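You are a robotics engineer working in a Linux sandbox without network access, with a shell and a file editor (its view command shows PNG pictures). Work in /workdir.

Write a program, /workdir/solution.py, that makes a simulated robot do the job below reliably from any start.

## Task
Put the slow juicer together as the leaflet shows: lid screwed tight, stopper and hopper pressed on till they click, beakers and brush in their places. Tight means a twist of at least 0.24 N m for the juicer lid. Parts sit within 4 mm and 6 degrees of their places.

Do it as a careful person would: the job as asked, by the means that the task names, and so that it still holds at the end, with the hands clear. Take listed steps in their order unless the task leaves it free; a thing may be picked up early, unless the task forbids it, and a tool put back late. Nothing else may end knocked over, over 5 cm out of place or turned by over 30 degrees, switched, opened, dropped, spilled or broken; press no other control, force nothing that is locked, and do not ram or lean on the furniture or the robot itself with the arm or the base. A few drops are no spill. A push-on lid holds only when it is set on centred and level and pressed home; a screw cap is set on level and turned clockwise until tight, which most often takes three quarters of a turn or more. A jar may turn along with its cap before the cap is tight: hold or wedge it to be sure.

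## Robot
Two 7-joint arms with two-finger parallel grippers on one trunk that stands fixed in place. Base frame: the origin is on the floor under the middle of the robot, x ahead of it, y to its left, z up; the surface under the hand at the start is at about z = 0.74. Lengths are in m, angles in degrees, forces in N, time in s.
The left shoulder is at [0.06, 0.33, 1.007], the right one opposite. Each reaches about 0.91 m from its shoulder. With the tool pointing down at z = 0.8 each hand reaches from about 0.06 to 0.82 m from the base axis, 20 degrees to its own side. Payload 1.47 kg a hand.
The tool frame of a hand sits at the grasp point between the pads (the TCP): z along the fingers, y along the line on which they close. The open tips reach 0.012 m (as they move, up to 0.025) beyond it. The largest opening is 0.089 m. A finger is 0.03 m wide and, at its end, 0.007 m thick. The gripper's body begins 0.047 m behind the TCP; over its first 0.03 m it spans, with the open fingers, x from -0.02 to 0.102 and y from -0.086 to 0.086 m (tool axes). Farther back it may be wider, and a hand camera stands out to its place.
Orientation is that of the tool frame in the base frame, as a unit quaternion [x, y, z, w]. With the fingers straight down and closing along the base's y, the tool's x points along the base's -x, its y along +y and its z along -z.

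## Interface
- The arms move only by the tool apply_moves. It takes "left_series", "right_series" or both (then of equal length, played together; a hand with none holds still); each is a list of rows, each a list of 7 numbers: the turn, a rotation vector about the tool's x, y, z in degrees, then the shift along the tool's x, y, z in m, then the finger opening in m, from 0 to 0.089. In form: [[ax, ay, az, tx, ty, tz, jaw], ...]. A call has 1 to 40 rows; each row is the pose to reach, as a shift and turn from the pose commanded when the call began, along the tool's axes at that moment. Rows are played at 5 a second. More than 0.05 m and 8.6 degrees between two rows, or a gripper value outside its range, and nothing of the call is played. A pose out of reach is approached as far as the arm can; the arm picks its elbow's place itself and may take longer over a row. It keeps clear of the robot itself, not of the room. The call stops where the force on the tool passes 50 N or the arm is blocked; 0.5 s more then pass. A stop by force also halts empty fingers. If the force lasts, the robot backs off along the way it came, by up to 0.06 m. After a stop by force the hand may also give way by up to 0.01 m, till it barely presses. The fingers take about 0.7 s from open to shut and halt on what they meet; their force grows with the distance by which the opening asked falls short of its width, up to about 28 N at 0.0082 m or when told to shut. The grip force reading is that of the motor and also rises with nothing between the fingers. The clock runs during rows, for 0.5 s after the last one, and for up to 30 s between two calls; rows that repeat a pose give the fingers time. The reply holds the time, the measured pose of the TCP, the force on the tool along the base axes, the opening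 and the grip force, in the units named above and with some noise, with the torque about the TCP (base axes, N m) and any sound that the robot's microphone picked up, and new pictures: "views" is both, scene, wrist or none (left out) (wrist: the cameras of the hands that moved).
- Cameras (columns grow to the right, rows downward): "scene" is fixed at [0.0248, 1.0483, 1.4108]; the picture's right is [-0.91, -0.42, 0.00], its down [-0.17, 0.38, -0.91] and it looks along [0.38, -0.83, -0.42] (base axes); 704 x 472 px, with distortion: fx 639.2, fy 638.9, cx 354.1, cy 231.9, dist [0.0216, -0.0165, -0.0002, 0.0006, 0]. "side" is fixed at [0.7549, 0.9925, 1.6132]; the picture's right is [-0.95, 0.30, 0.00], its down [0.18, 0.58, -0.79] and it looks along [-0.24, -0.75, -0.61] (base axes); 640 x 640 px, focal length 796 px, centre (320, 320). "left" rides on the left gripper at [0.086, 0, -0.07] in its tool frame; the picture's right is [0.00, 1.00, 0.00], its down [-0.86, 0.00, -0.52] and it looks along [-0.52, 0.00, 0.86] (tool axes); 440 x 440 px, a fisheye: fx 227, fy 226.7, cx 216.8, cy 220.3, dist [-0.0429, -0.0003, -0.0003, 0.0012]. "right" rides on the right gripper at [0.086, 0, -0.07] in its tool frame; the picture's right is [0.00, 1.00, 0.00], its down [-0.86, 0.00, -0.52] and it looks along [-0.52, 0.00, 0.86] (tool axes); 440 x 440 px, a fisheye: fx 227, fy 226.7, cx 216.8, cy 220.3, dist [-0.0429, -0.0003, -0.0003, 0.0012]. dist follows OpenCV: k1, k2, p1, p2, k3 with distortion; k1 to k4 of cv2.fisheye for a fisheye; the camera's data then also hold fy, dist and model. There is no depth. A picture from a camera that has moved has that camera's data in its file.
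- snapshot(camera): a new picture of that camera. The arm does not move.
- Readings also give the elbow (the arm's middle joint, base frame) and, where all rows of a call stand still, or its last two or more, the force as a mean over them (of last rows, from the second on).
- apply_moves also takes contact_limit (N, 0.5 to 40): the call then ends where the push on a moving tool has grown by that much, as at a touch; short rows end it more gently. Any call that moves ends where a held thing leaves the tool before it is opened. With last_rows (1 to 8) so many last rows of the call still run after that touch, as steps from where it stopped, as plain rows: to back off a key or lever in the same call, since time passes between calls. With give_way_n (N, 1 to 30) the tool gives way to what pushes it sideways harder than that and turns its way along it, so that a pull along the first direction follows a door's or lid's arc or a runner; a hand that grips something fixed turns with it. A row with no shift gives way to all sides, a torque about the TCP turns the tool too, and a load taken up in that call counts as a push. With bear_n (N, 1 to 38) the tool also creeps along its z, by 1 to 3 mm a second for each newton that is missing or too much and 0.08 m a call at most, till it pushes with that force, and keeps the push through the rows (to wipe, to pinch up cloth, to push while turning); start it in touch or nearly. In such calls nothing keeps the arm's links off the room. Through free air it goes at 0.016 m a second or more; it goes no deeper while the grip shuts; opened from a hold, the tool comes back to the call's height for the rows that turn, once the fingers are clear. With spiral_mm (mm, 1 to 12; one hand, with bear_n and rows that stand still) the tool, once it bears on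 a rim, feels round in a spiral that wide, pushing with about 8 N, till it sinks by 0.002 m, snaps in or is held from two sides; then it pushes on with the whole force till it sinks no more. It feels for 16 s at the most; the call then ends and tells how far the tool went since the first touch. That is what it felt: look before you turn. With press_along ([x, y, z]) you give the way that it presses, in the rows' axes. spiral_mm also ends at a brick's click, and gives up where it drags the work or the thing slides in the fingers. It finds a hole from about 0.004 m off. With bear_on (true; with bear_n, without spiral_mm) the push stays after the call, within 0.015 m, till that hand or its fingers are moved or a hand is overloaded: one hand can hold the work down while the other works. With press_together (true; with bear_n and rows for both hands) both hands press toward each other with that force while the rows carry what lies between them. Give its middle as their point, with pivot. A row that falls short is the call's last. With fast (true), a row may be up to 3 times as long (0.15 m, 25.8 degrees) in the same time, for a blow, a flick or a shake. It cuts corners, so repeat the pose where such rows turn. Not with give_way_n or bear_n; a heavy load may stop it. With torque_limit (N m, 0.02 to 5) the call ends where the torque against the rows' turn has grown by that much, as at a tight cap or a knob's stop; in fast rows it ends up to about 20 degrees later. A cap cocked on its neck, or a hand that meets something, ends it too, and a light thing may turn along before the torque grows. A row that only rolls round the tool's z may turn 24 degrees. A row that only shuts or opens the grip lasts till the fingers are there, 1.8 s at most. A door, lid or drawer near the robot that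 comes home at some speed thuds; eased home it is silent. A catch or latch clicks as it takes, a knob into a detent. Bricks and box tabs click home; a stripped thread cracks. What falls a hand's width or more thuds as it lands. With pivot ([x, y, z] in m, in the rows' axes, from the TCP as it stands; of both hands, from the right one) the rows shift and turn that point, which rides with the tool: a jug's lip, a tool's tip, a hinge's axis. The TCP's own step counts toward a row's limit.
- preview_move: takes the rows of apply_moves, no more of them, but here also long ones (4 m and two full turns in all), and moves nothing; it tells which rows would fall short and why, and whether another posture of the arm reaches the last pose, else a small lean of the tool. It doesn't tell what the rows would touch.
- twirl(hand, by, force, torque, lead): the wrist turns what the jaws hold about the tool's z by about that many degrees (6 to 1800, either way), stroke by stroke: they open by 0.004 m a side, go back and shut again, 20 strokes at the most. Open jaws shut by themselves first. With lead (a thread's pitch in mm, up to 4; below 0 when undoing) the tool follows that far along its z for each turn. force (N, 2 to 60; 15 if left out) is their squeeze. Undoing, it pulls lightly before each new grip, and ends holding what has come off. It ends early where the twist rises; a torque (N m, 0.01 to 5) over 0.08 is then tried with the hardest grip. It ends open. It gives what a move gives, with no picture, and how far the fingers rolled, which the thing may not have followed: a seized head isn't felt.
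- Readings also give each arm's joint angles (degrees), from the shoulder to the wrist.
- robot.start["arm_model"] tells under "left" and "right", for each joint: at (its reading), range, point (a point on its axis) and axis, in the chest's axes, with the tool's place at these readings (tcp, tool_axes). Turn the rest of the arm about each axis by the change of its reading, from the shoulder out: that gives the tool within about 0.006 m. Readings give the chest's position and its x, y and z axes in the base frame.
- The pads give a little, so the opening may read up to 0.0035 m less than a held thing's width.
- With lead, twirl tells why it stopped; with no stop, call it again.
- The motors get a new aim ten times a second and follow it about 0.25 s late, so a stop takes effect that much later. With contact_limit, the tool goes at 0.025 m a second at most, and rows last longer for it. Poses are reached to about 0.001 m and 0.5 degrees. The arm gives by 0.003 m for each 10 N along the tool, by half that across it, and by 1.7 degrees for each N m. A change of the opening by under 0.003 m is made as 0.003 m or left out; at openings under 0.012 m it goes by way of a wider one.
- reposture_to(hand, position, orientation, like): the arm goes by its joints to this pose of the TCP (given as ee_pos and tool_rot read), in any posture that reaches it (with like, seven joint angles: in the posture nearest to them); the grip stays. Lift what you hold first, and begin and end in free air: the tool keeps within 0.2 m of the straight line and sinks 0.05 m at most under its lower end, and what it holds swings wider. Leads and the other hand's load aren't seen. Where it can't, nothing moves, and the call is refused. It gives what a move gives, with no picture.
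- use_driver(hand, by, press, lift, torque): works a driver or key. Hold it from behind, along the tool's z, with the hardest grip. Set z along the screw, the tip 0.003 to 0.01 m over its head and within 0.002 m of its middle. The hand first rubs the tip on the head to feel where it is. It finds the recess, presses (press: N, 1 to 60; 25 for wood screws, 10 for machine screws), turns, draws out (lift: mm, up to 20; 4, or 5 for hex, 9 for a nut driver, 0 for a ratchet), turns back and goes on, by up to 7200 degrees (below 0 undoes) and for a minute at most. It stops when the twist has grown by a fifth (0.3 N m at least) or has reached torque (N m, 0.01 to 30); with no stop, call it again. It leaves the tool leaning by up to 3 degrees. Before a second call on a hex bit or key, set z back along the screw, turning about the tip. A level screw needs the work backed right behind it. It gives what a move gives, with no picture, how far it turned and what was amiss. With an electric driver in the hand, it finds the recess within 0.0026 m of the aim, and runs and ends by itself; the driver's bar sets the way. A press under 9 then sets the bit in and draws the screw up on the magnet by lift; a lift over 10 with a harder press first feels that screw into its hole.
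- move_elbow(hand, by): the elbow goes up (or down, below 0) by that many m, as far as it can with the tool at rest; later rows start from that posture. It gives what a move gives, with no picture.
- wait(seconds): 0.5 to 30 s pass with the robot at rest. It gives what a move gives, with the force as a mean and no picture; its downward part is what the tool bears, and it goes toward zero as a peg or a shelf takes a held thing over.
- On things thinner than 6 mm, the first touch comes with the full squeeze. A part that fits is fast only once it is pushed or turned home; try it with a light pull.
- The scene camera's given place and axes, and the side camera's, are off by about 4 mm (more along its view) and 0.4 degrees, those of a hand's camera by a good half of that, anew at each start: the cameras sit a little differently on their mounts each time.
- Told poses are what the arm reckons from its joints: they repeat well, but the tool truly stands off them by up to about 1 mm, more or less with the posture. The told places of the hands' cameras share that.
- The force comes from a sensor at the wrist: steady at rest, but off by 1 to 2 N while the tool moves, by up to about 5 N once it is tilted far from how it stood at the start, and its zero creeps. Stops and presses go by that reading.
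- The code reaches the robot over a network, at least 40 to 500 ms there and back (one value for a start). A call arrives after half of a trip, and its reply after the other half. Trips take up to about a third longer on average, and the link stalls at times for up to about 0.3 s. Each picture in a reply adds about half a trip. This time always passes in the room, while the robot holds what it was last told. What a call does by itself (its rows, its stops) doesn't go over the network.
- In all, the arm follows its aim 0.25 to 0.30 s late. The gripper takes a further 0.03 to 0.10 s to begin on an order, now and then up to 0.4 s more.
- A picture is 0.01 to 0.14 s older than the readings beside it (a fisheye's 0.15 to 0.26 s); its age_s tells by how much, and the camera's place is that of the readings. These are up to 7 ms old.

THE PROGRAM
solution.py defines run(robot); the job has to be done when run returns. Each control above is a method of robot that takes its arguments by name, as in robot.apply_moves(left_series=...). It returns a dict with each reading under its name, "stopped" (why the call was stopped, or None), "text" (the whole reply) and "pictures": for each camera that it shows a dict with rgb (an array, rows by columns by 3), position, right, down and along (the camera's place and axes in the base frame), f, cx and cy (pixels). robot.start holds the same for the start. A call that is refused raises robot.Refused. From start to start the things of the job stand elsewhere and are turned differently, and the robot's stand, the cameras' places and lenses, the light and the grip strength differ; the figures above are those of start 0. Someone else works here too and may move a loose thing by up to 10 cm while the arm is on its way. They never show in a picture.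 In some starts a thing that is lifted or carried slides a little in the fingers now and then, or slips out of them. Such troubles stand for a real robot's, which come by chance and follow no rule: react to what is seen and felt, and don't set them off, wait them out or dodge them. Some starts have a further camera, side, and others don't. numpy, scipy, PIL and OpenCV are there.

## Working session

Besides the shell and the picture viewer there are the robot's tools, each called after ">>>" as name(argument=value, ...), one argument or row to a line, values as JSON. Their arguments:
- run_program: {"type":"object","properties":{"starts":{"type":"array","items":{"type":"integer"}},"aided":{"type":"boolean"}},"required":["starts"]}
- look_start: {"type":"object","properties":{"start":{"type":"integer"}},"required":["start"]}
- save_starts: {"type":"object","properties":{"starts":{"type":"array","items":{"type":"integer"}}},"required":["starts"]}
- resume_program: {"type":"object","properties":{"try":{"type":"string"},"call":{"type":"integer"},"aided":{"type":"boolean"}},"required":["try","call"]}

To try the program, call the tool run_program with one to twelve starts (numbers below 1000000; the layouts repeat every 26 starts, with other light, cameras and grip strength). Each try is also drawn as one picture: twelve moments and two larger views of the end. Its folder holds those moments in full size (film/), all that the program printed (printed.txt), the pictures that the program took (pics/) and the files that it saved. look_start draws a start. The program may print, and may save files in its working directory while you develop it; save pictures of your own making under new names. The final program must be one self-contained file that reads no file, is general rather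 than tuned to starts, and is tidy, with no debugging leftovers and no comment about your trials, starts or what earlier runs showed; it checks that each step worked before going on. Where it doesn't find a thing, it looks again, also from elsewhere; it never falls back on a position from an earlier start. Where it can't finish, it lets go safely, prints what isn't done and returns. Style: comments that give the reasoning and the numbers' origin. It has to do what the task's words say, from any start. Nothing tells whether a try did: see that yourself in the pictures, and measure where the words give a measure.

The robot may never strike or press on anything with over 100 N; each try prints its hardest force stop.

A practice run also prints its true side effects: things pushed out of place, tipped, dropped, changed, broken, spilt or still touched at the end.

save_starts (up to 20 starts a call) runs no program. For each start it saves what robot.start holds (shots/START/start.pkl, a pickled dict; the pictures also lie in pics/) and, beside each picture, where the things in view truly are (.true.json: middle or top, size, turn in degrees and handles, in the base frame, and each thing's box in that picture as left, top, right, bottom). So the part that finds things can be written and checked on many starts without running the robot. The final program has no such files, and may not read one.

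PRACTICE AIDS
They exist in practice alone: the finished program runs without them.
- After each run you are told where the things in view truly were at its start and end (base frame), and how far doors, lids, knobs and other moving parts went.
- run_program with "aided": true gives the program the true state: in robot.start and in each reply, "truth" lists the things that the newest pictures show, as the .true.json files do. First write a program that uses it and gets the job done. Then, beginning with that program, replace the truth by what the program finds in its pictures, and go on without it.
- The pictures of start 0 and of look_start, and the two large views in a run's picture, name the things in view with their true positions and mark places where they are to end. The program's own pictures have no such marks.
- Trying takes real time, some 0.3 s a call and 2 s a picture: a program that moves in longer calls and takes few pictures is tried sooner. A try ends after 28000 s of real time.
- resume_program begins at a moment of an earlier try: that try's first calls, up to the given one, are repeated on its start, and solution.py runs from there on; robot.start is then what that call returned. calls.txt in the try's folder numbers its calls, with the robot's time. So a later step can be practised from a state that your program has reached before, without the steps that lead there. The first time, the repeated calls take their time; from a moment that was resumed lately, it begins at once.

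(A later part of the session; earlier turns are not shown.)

View /workdir/v/a.png

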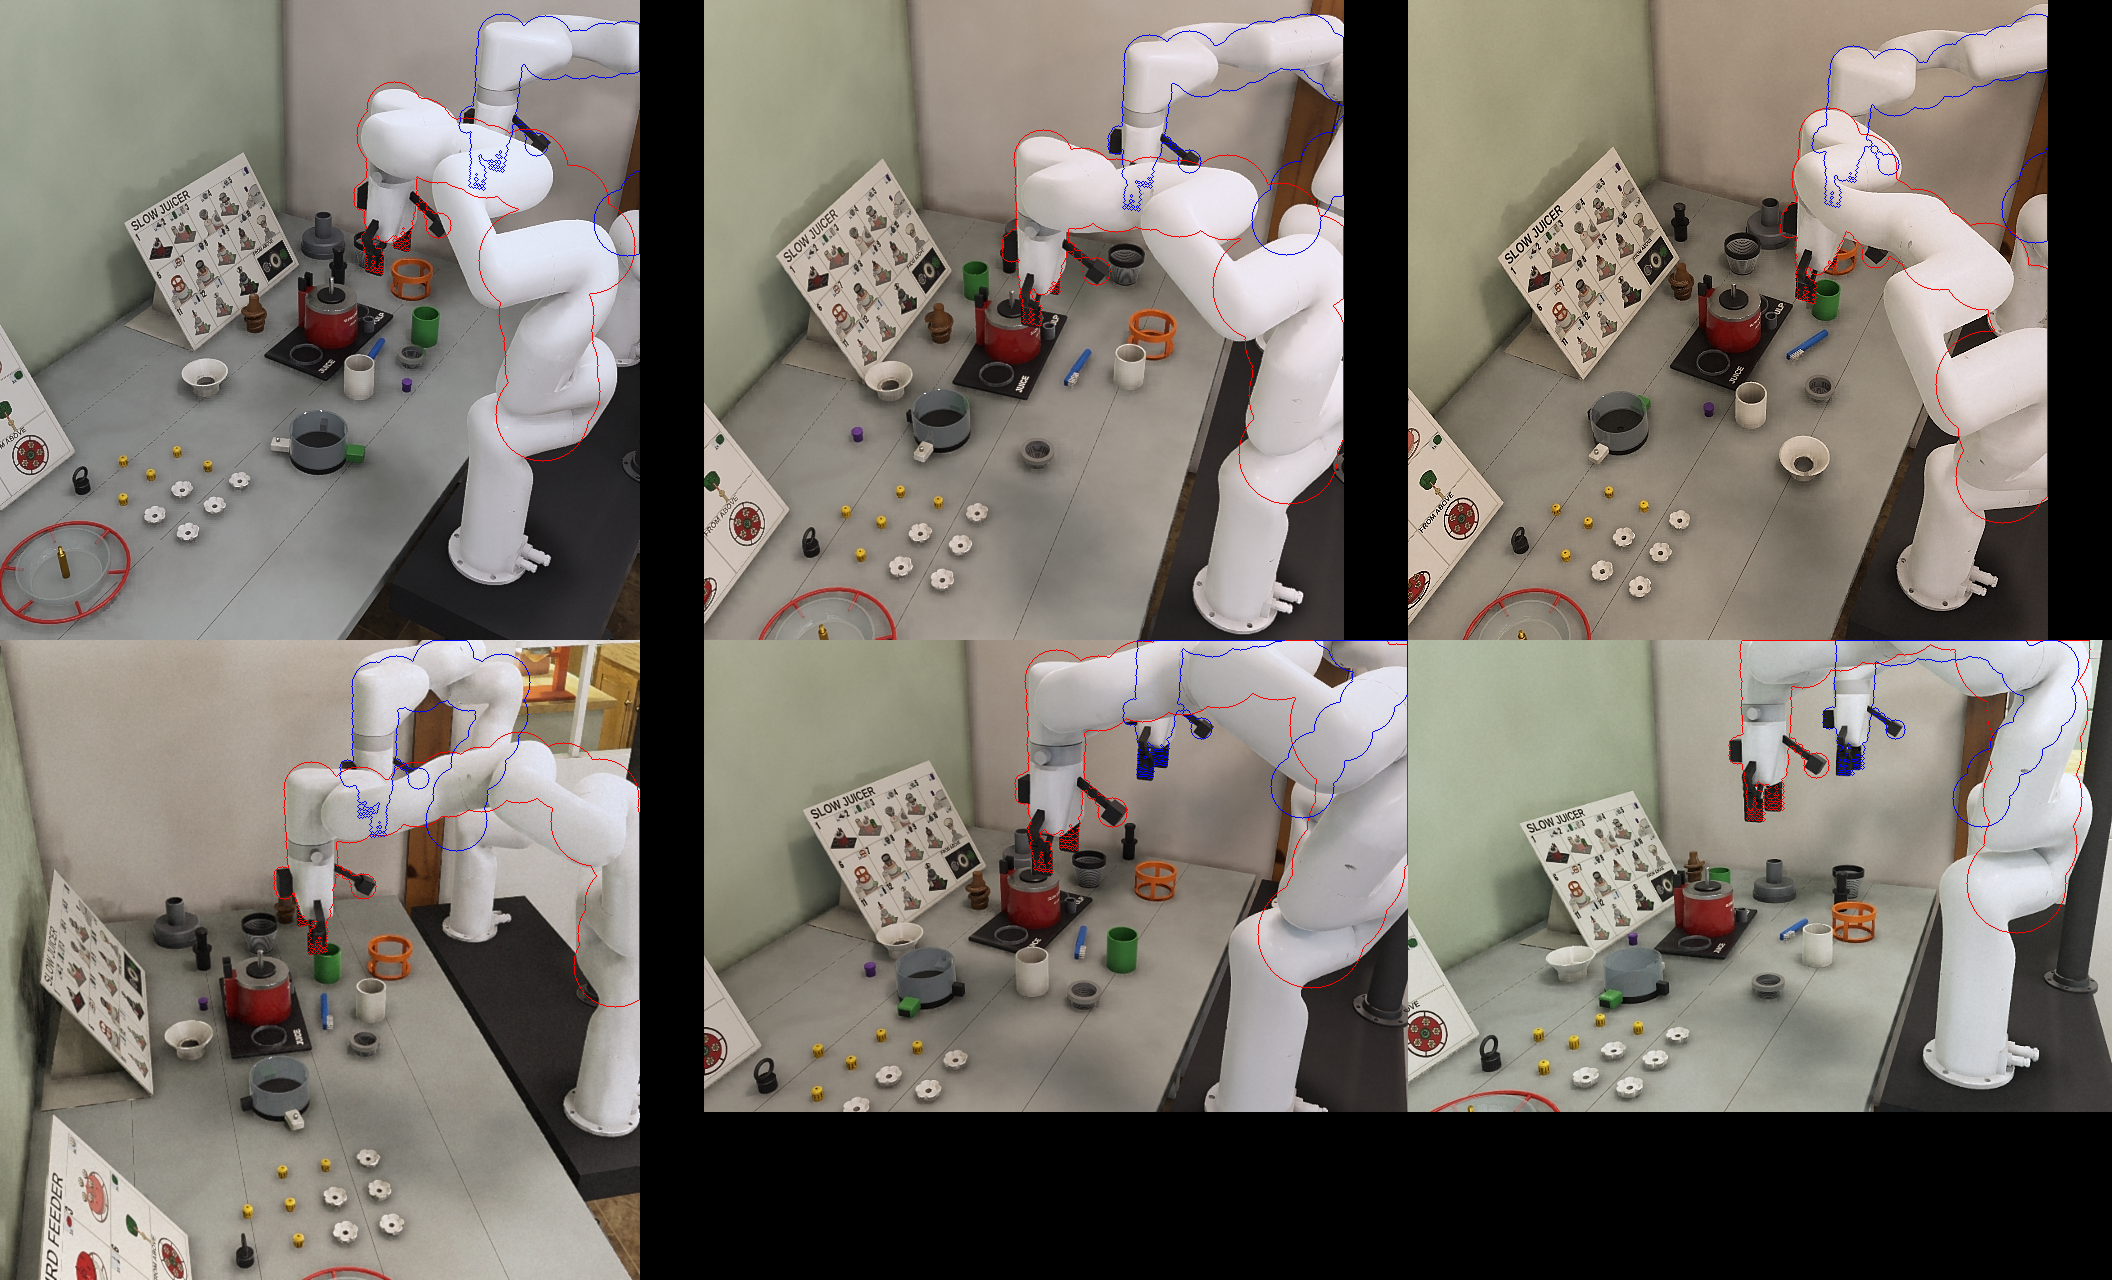

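```bash
cd /workdir && ls . dev src runs && cat src/10_geometry.py && cat src/30_body.py
```

```text
.:
dev
pics
runs
shots
solution.py
src
start0
v

dev:
common.py
g1.py
g2.py
g3.py
geo_fit.py
kin0.py
lib0.py
shapes_try.py

runs:
002_start1
004_start5
005_start5
006_start14

src:
10_geometry.py
30_body.py
import cv2
import numpy as np
from scipy.spatial.transform import Rotation

TABLE = 0.74                      # height of the table top, as the task gives it
UP = np.array([0.0, 0.0, 1.0])
MM = 0.001


# ---------------------------------------------------------------------------
# Poses: 4 x 4 matrices in metres; angles are degrees unless a name says not
# ---------------------------------------------------------------------------

def pose(p=(0.0, 0.0, 0.0), R=None):
    T = np.eye(4)
    T[:3, 3] = p
    if R is not None:
        T[:3, :3] = R
    return T


def shift(x=0.0, y=0.0, z=0.0):
    return pose((x, y, z))


def turn(axis, angle):
    """A turn about the x, y or z axis."""
    i, j = {"x": (1, 2), "y": (2, 0), "z": (0, 1)}[axis]
    c, s = np.cos(np.radians(angle)), np.sin(np.radians(angle))
    T = np.eye(4)
    T[i, i], T[i, j], T[j, i], T[j, j] = c, -s, s, c
    return T


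def small(v):
    """The pose of a shift v[:3] and a rotation vector v[3:] (radians)."""
    return pose(v[:3], cv2.Rodrigues(np.array(v[3:6], float))[0])


def inverse(T):
    return np.linalg.inv(T)


def carry(T, points):
    """Points moved by a pose, or by each of a stack of poses."""
    return points @ np.swapaxes(T[..., :3, :3], -1, -2) + T[..., None, :3, 3]


def norm(v):
    return np.sqrt(np.sum(np.square(v), axis=-1))


def unit(v):
    return v / (norm(v)[..., None] + 1e-12)


def wrap(angle, period=360.0):
    return (angle + period / 2) % period - period / 2


def yaw_of(T):
    return np.degrees(np.arctan2(T[1, 0] - T[0, 1], T[0, 0] + T[1, 1]))


def tilt_of(T):
    return np.degrees(np.arccos(np.clip(T[2, 2], -1, 1)))


def standing(x, y, yaw=0.0):
    return shift(x, y, TABLE) @ turn("z", yaw)


def between(A, B, share):
    """The pose so far along the straight way from A to B."""
    spin = Rotation.from_matrix(A[:3, :3].T @ B[:3, :3]).as_rotvec()
    return pose(A[:3, 3] + share * (B[:3, 3] - A[:3, 3]),
                A[:3, :3] @ cv2.Rodrigues(spin * share)[0])


def apart(A, B):
    """Distance and angle between two poses."""
    cosine = (np.trace(A[:3, :3].T @ B[:3, :3]) - 1) / 2
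    return norm(A[:3, 3] - B[:3, 3]), np.degrees(np.arccos(np.clip(cosine, -1, 1)))


# ---------------------------------------------------------------------------
# Solids. One description serves for the edges that a camera should see, for
# what hides them, and for the clearance of the hands.
# ---------------------------------------------------------------------------

class Lathe:
    """A solid of revolution about z from its (radius, height) outline in mm.

    A corner with a third number, 0, is rounded or inside: it shows no edge.
    """
    CELL, PAD = 0.4 * MM, 0.012

    def __init__(self, outline, at=(0, 0)):
        self.corners = np.array([c[:2] for c in outline]) * MM
        self.sharp = np.array([len(c) == 2 and c[0] > 0 for c in outline])
        self.at = np.array([at[0], at[1], 0.0]) * MM
        self.low = np.array([-self.PAD, self.corners[:, 1].min() - self.PAD])
        self.high = self.corners.max(0) + self.PAD
        cols, rows = np.ceil((self.high - self.low) / self.CELL).astype(int) + 2
        drawn = self.corners.copy()
        drawn[drawn[:, 0] == 0, 0] = -2 * self.PAD     # the axis is no surface
        inside = np.zeros((rows, cols), np.uint8)
        cv2.fillPoly(inside, [np.round((drawn - self.low) / self.CELL).astype(np.int32)], 1)
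        out, deep = (cv2.distanceTransform(m, cv2.DIST_L2, cv2.DIST_MASK_PRECISE)
                     for m in (1 - inside, inside))
        self.table = (out - np.maximum(deep - 1, 0)) * self.CELL

    def distance(self, P):
        r = np.hypot(P[..., 0] - self.at[0], P[..., 1] - self.at[1])
        rc, zc = np.minimum(r, self.high[0]), np.clip(P[..., 2], self.low[1], self.high[1])
        near = self.table[((zc - self.low[1]) / self.CELL + 0.5).astype(int),
                          ((rc - self.low[0]) / self.CELL + 0.5).astype(int)]
        beyond = np.hypot(r - rc, P[..., 2] - zc)
        return np.where(beyond > 0, np.sqrt(near ** 2 + beyond * (beyond + 2 * self.PAD)), near)

    def ring(self, r, z, step):
        a = np.linspace(0, 2 * np.pi, max(12, int(2 * np.pi * r / step)), endpoint=False)
        c, s = np.cos(a), np.sin(a)
        return np.c_[r * c, r * s, np.full_like(a, z)] + self.at, np.c_[-s, c, 0 * a]

    def edges(self, eye, step):
        """Points and directions of the sharp rims and of the outline seen from eye."""
        found = [self.ring(r, z, step) for r, z in self.corners[self.sharp]]
        eye = eye - self.at
        for (r0, z0), (r1, z1) in zip(self.corners, np.roll(self.corners, -1, 0)):
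            if z1 - z0 < 4 * MM or min(r0, r1) == 0:    # outer walls run upward
                continue
            cosine = (r0 + (eye[2] - z0) * (r1 - r0) / (z1 - z0)) / (np.hypot(*eye[:2]) + 1e-9)
            if abs(cosine) >= 1:
                continue
            count = max(2, int(1.5 * (z1 - z0) / step))
            share = (np.arange(count)[:, None] + 0.5) / count
            for a in np.arctan2(eye[1], eye[0]) + np.array([1, -1]) * np.arccos(cosine):
                foot = np.array([r0 * np.cos(a), r0 * np.sin(a), z0])
                line = np.array([r1 * np.cos(a), r1 * np.sin(a), z1]) - foot
                found.append((self.at + foot + share * line, np.tile(unit(line), (count, 1))))
        return found

    def skin(self, step):
        rings = []
        for a, b in zip(self.corners, np.roll(self.corners, -1, 0)):
            if a[0] > 0 or b[0] > 0:
                count = int(np.ceil(norm(b - a) / step))
                rings += [self.ring(*(a + (b - a) * k / count), step)[0] for k in range(count)]
        return np.vstack(rings)


class Block:
    """A box from its x, y and z ranges in mm."""

    def __init__(self, x, y, z, yaw=0, sharp=True):
        low, high = np.array([x, y, z], float).T * MM
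        self.half, self.sharp = (high - low) / 2, sharp
        self.T = turn("z", yaw) @ pose((low + high) / 2)

    def distance(self, P):
        d = np.abs((P - self.T[:3, 3]) @ self.T[:3, :3]) - self.half
        deepest = np.maximum(np.maximum(d[..., 0], d[..., 1]), d[..., 2])
        return norm(np.maximum(d, 0)) + np.minimum(deepest, 0)

    def edges(self, eye, step):
        found = []
        for k in range(3 if self.sharp else 0):
            count = int(2 * self.half[k] / step)
            for a, b in ((1, 1), (1, -1), (-1, 1), (-1, -1)) if count else ():
                P = np.tile(np.roll([0.0, a, b], k), (count, 1))
                P[:, k] = (2 * np.arange(count) + 2) / (count + 1) - 1
                found.append((carry(self.T, P * self.half), np.tile(self.T[:3, k], (count, 1))))
        return found

    def skin(self, step):
        axes = [np.linspace(-1, 1, int(np.ceil(2 * h / step)) + 1) for h in self.half]
        P = np.stack(np.meshgrid(*axes), -1).reshape(-1, 3)
        return carry(self.T, P[np.abs(P).max(1) == 1] * self.half)


class Solid:
    """A union of lathes and blocks."""

    def __init__(self, *pieces):
        self.pieces = pieces
        self.points = self.skin(0.012)
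        self.middle = (self.points.min(0) + self.points.max(0)) / 2
        self.size = norm(self.points - self.middle).max()
        self.height = self.points[:, 2].max()

    def distance(self, P):
        """Signed distance of points in the solid's own frame; below 0 inside."""
        return np.minimum.reduce([piece.distance(P) for piece in self.pieces])

    def skin(self, step):
        """Points all over the surface, about one step apart."""
        P = np.vstack([piece.skin(step) for piece in self.pieces])
        P = P[np.argsort(-norm(P - P.mean(0)))]          # keep the outermost of each cell
        return P[np.unique(np.round(P / (0.7 * step)), axis=0, return_index=True)[1]]

    def hides(self, P, eye):
        """Whether the solid lies between each point and the eye (rays stepped by distance)."""
        way, length = unit(eye - P), norm(eye - P)
        nearest = np.sum((self.middle - P) * way, -1)
        gone = np.maximum(1.2 * MM, nearest - self.size)
        length = np.minimum(length, nearest + self.size)
        hidden = np.zeros(len(P), bool)
        live = np.flatnonzero(norm(P + nearest[:, None] * way - self.middle) < self.size)
        while len(live := live[gone[live] < length[live]]):
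            ahead = gone[live, None] + np.arange(6) * 1.2 * MM
            d = self.distance(P[live, None] + ahead[..., None] * way[live, None])
            hidden[live] = d.min(1) < -0.3 * MM
            gone[live] = ahead[:, -1] + np.maximum(d[:, -1], 1.2 * MM)
            live = live[~hidden[live]]
        return hidden

    def edges(self, eye, step):
        """Points and directions of the edges that show from eye, in the solid's frame."""
        found = [edge for piece in self.pieces for edge in piece.edges(eye, step)]
        P, D = (np.vstack(part) for part in zip(*found))
        shown = (self.distance(P) > -0.5 * MM) & ~self.hides(P, eye)
        return P[shown], D[shown]


# ---------------------------------------------------------------------------
# The robot's body: kinematics, and balls that cover hand and arm
# ---------------------------------------------------------------------------

OPEN = 0.089
PAD_HALF, PAD_LENGTH = 0.016, 0.039       # a finger pad, measured in the hand's pictures
CAMERA_AT = np.array([0.086, 0.0, -0.07])
POINT_DOWN = turn("y", 180)               # fingers down, camera on the robot's side


def tip_depth(jaw):
    """How far the tips reach beyond the TCP: they swing on 55 mm links, 12 to 25 mm."""
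    return np.sqrt(0.055 ** 2 - (jaw / 2 - 0.009) ** 2) - 0.030


def row_of_balls(a, b, count):
    return np.linspace(a, b, count)


def finger_balls(jaw):
    """Balls (x, y, z, radius in the tool frame) over both fingers and their links."""
    y, z = jaw / 2 / MM, tip_depth(jaw) / MM
    side = np.vstack(
        [row_of_balls((-13, y + 3.5, z - back, 3.5), (13, y + 3.5, z - back, 3.5), 5)
         for back in (3, 13, 24, 35)]
        + [row_of_balls((x, y + 6, z - 12, 4), (x, y + 10, z - 44, 8), 4) for x in (-8, 8)]
        + [row_of_balls((0, y + 18, z - 52, 9), (0, y + 33, z - 78, 9), 3)])
    return np.vstack([side, side * [1, -1, 1, 1]]) * MM


PALM_BALLS = np.vstack(
    [row_of_balls((x, -41, -57, 12), (x, 41, -57, 12), 6) for x in (-12, 12)]
    + [row_of_balls((0, -27, -80, 31), (0, 27, -80, 31), 3),
       row_of_balls((0, -17, -112, 36), (0, 17, -112, 36), 2),
       row_of_balls((0, 0, -140, 42), (0, 0, -255, 44), 5),
       [(0, 42, -160, 14)],                                              # cable gland
       row_of_balls((-48, -10, -90, 15), (-48, 10, -90, 15), 2),         # box on the back
       row_of_balls((-48, -10, -107, 15), (-48, 10, -107, 15), 2),
       row_of_balls((45, 0, -113, 8), (70, 0, -94, 8), 3),               # camera's rod
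       [(88, 0, -78, 21)]]) * MM                                         # camera


def hand_balls(jaw):
    return np.vstack([finger_balls(jaw), PALM_BALLS])


# Balls over the links, measured in the fixed cameras' pictures. Each set hangs on one
# hinge: (index of the hinge, index of the roll joint along the link, balls), a ball being
# (forward, along the hinge, along the link, radius) in mm from the hinge's point.
LINK_BALLS = (
    (1, 2, [(0, -55, 0, 68), (0, -55, 60, 62), (0, -25, 130, 62), (0, 0, 190, 56)]),
    (3, 2, [(-45, 15, -55, 58), (0, 30, 0, 62)]),
    (3, 4, [(0, -50, 0, 58), (40, -55, 45, 50), (75, -30, 100, 52), (78, 0, 150, 48),
            (78, 0, 200, 48)]),
    (5, 4, [(0, 20, -100, 48), (0, 50, -50, 42), (0, 45, 0, 48), (0, -5, 0, 50)]),
)


class Chain:
    """Kinematics of one arm, for many postures at a time (radians, shape n x 7)."""

    def __init__(self, start, side):
        model = start["arm_model"][side]
        chest = pose(start["chest position"], np.array(start["chest axes"]).T)
        self.rest = np.radians(model["at"])
        self.low, self.high = np.radians(model["range"]).T
        self.points = carry(chest, np.array(model["point"]))
        self.axes = unit(np.array(model["axis"]) @ chest[:3, :3].T)
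        tool = chest @ pose(model["tcp"], np.array(model["tool_axes"]).T)
        self.tool = pose(tool[:3, 3], Rotation.from_matrix(tool[:3, :3]).as_matrix())
        self.cross = np.array([np.cross(np.eye(3), a) for a in self.axes])
        self.shoulder = self.points[1]
        self.sense = np.sign(self.axes[0, 2])       # the left arm counts its rolls the other way

    def forward(self, q):
        """Tool poses, and a point on and the axis of each joint."""
        R, t = np.tile(np.eye(3), (len(q), 1, 1)), np.zeros((len(q), 3))
        points, axes = np.empty((2, len(q), 7, 3))
        for i, K in enumerate(self.cross):
            points[:, i], axes[:, i] = R @ self.points[i] + t, R @ self.axes[i]
            a = (q[:, i] - self.rest[i])[:, None, None]
            R = R @ (np.eye(3) + np.sin(a) * K + (1 - np.cos(a)) * (K @ K))
            t = points[:, i] - R @ self.points[i]
        T = np.tile(np.eye(4), (len(q), 1, 1))
        T[:, :3, :3], T[:, :3, 3] = R, t
        return T @ self.tool, points, axes

    def solve(self, q, goals, swivel=None, rounds=5):
        """Postures that reach the goals from q, and whether they do.

        Without swivel the joints change as little as they can, which is how the robot
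        itself follows rows. With it, the elbow leans so many radians to the arm's left.
        """
        for _ in range(rounds):
            T, points, axes = self.forward(q)
            spin = Rotation.from_matrix(goals[:, :3, :3] @ np.swapaxes(T[:, :3, :3], 1, 2))
            miss = np.hstack([goals[:, :3, 3] - T[:, :3, 3], 0.3 * spin.as_rotvec()])
            J = np.concatenate([np.cross(axes, T[:, None, :3, 3] - points), 0.3 * axes], 2)
            if swivel is not None:
                elbow, wrist = points[:, 3] - self.shoulder, points[:, 5] - self.shoulder
                left = unit(np.cross(UP, wrist))
                across = (np.cos(swivel)[:, None] * left
                          - np.sin(swivel)[:, None] * np.cross(unit(wrist), left))
                share = np.sum(elbow * wrist, 1) / np.sum(wrist * wrist, 1)
                rate = np.cross(axes, points[:, 3:4] - points) * (np.arange(7) < 3)[:, None]
                rate -= (share[:, None, None] * np.cross(axes, points[:, 5:6] - points)
                         * (np.arange(7) < 4)[:, None])
                J = np.concatenate([J, rate @ across[:, :, None]], 2)
                miss = np.c_[miss, -np.sum(across * elbow, 1)]
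            error = norm(miss)
            if error.max() < 0.05 * MM:
                break
            damping = (1e-5 + 0.1 * error ** 2)[:, None, None] * np.eye(miss.shape[1])
            step = (J @ np.linalg.solve(np.swapaxes(J, 1, 2) @ J + damping, miss[..., None]))[..., 0]
            q = q + step / np.maximum(1, np.abs(step).max(1) / 0.5)[:, None]
        return q, error < 0.7 * MM

    def postures(self, goals, swivel):
        """Elbow-up postures for the goals, with the last joint within its one turn."""
        away = goals[:, :3, 3] - 0.25 * goals[:, :3, 2] - self.shoulder
        q = np.tile(np.radians([0.0, 25, 0, 95, 0, 60, 0]), (len(goals), 1))
        q[:, 0] = self.sense * (np.arctan2(away[:, 1], away[:, 0]) + swivel)
        q[:, 2] = -self.sense * swivel
        rest = np.swapaxes(self.forward(q)[0], 1, 2)[:, :3, :3] @ goals[:, :3, :3]
        q[:, 6] = self.sense * np.arctan2(rest[:, 1, 0] - rest[:, 0, 1], rest[:, 0, 0] + rest[:, 1, 1])
        q, reached = self.solve(q, goals, swivel, rounds=22)
        q[:, 6] = wrap(q[:, 6], 2 * np.pi)
        return q, reached & self.easy(q)

    def easy(self, q):
        """Off the joints' ends, and off the straight elbow, which lies at 23 degrees."""
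        spare = np.minimum(q - self.low, self.high - q).min(-1)
        return (spare > np.radians(7)) & (q[..., 3] > np.radians(38))

    def link_balls(self, points, axes):
        """Middles (n x k x 3) and radii of the balls over the arm's links."""
        middles, radii = [], []
        for hinge, roll, balls in LINK_BALLS:
            balls = np.array(balls) * MM
            y, z = axes[:, hinge], self.sense * axes[:, roll]
            x = np.cross(y, z) * (1 if roll == 2 else -1)
            middles.append(points[:, None, hinge] + balls[:, :3] @ np.stack([x, y, z], 1))
            radii.append(balls[:, 3])
        return np.concatenate(middles, 1), np.concatenate(radii)
```

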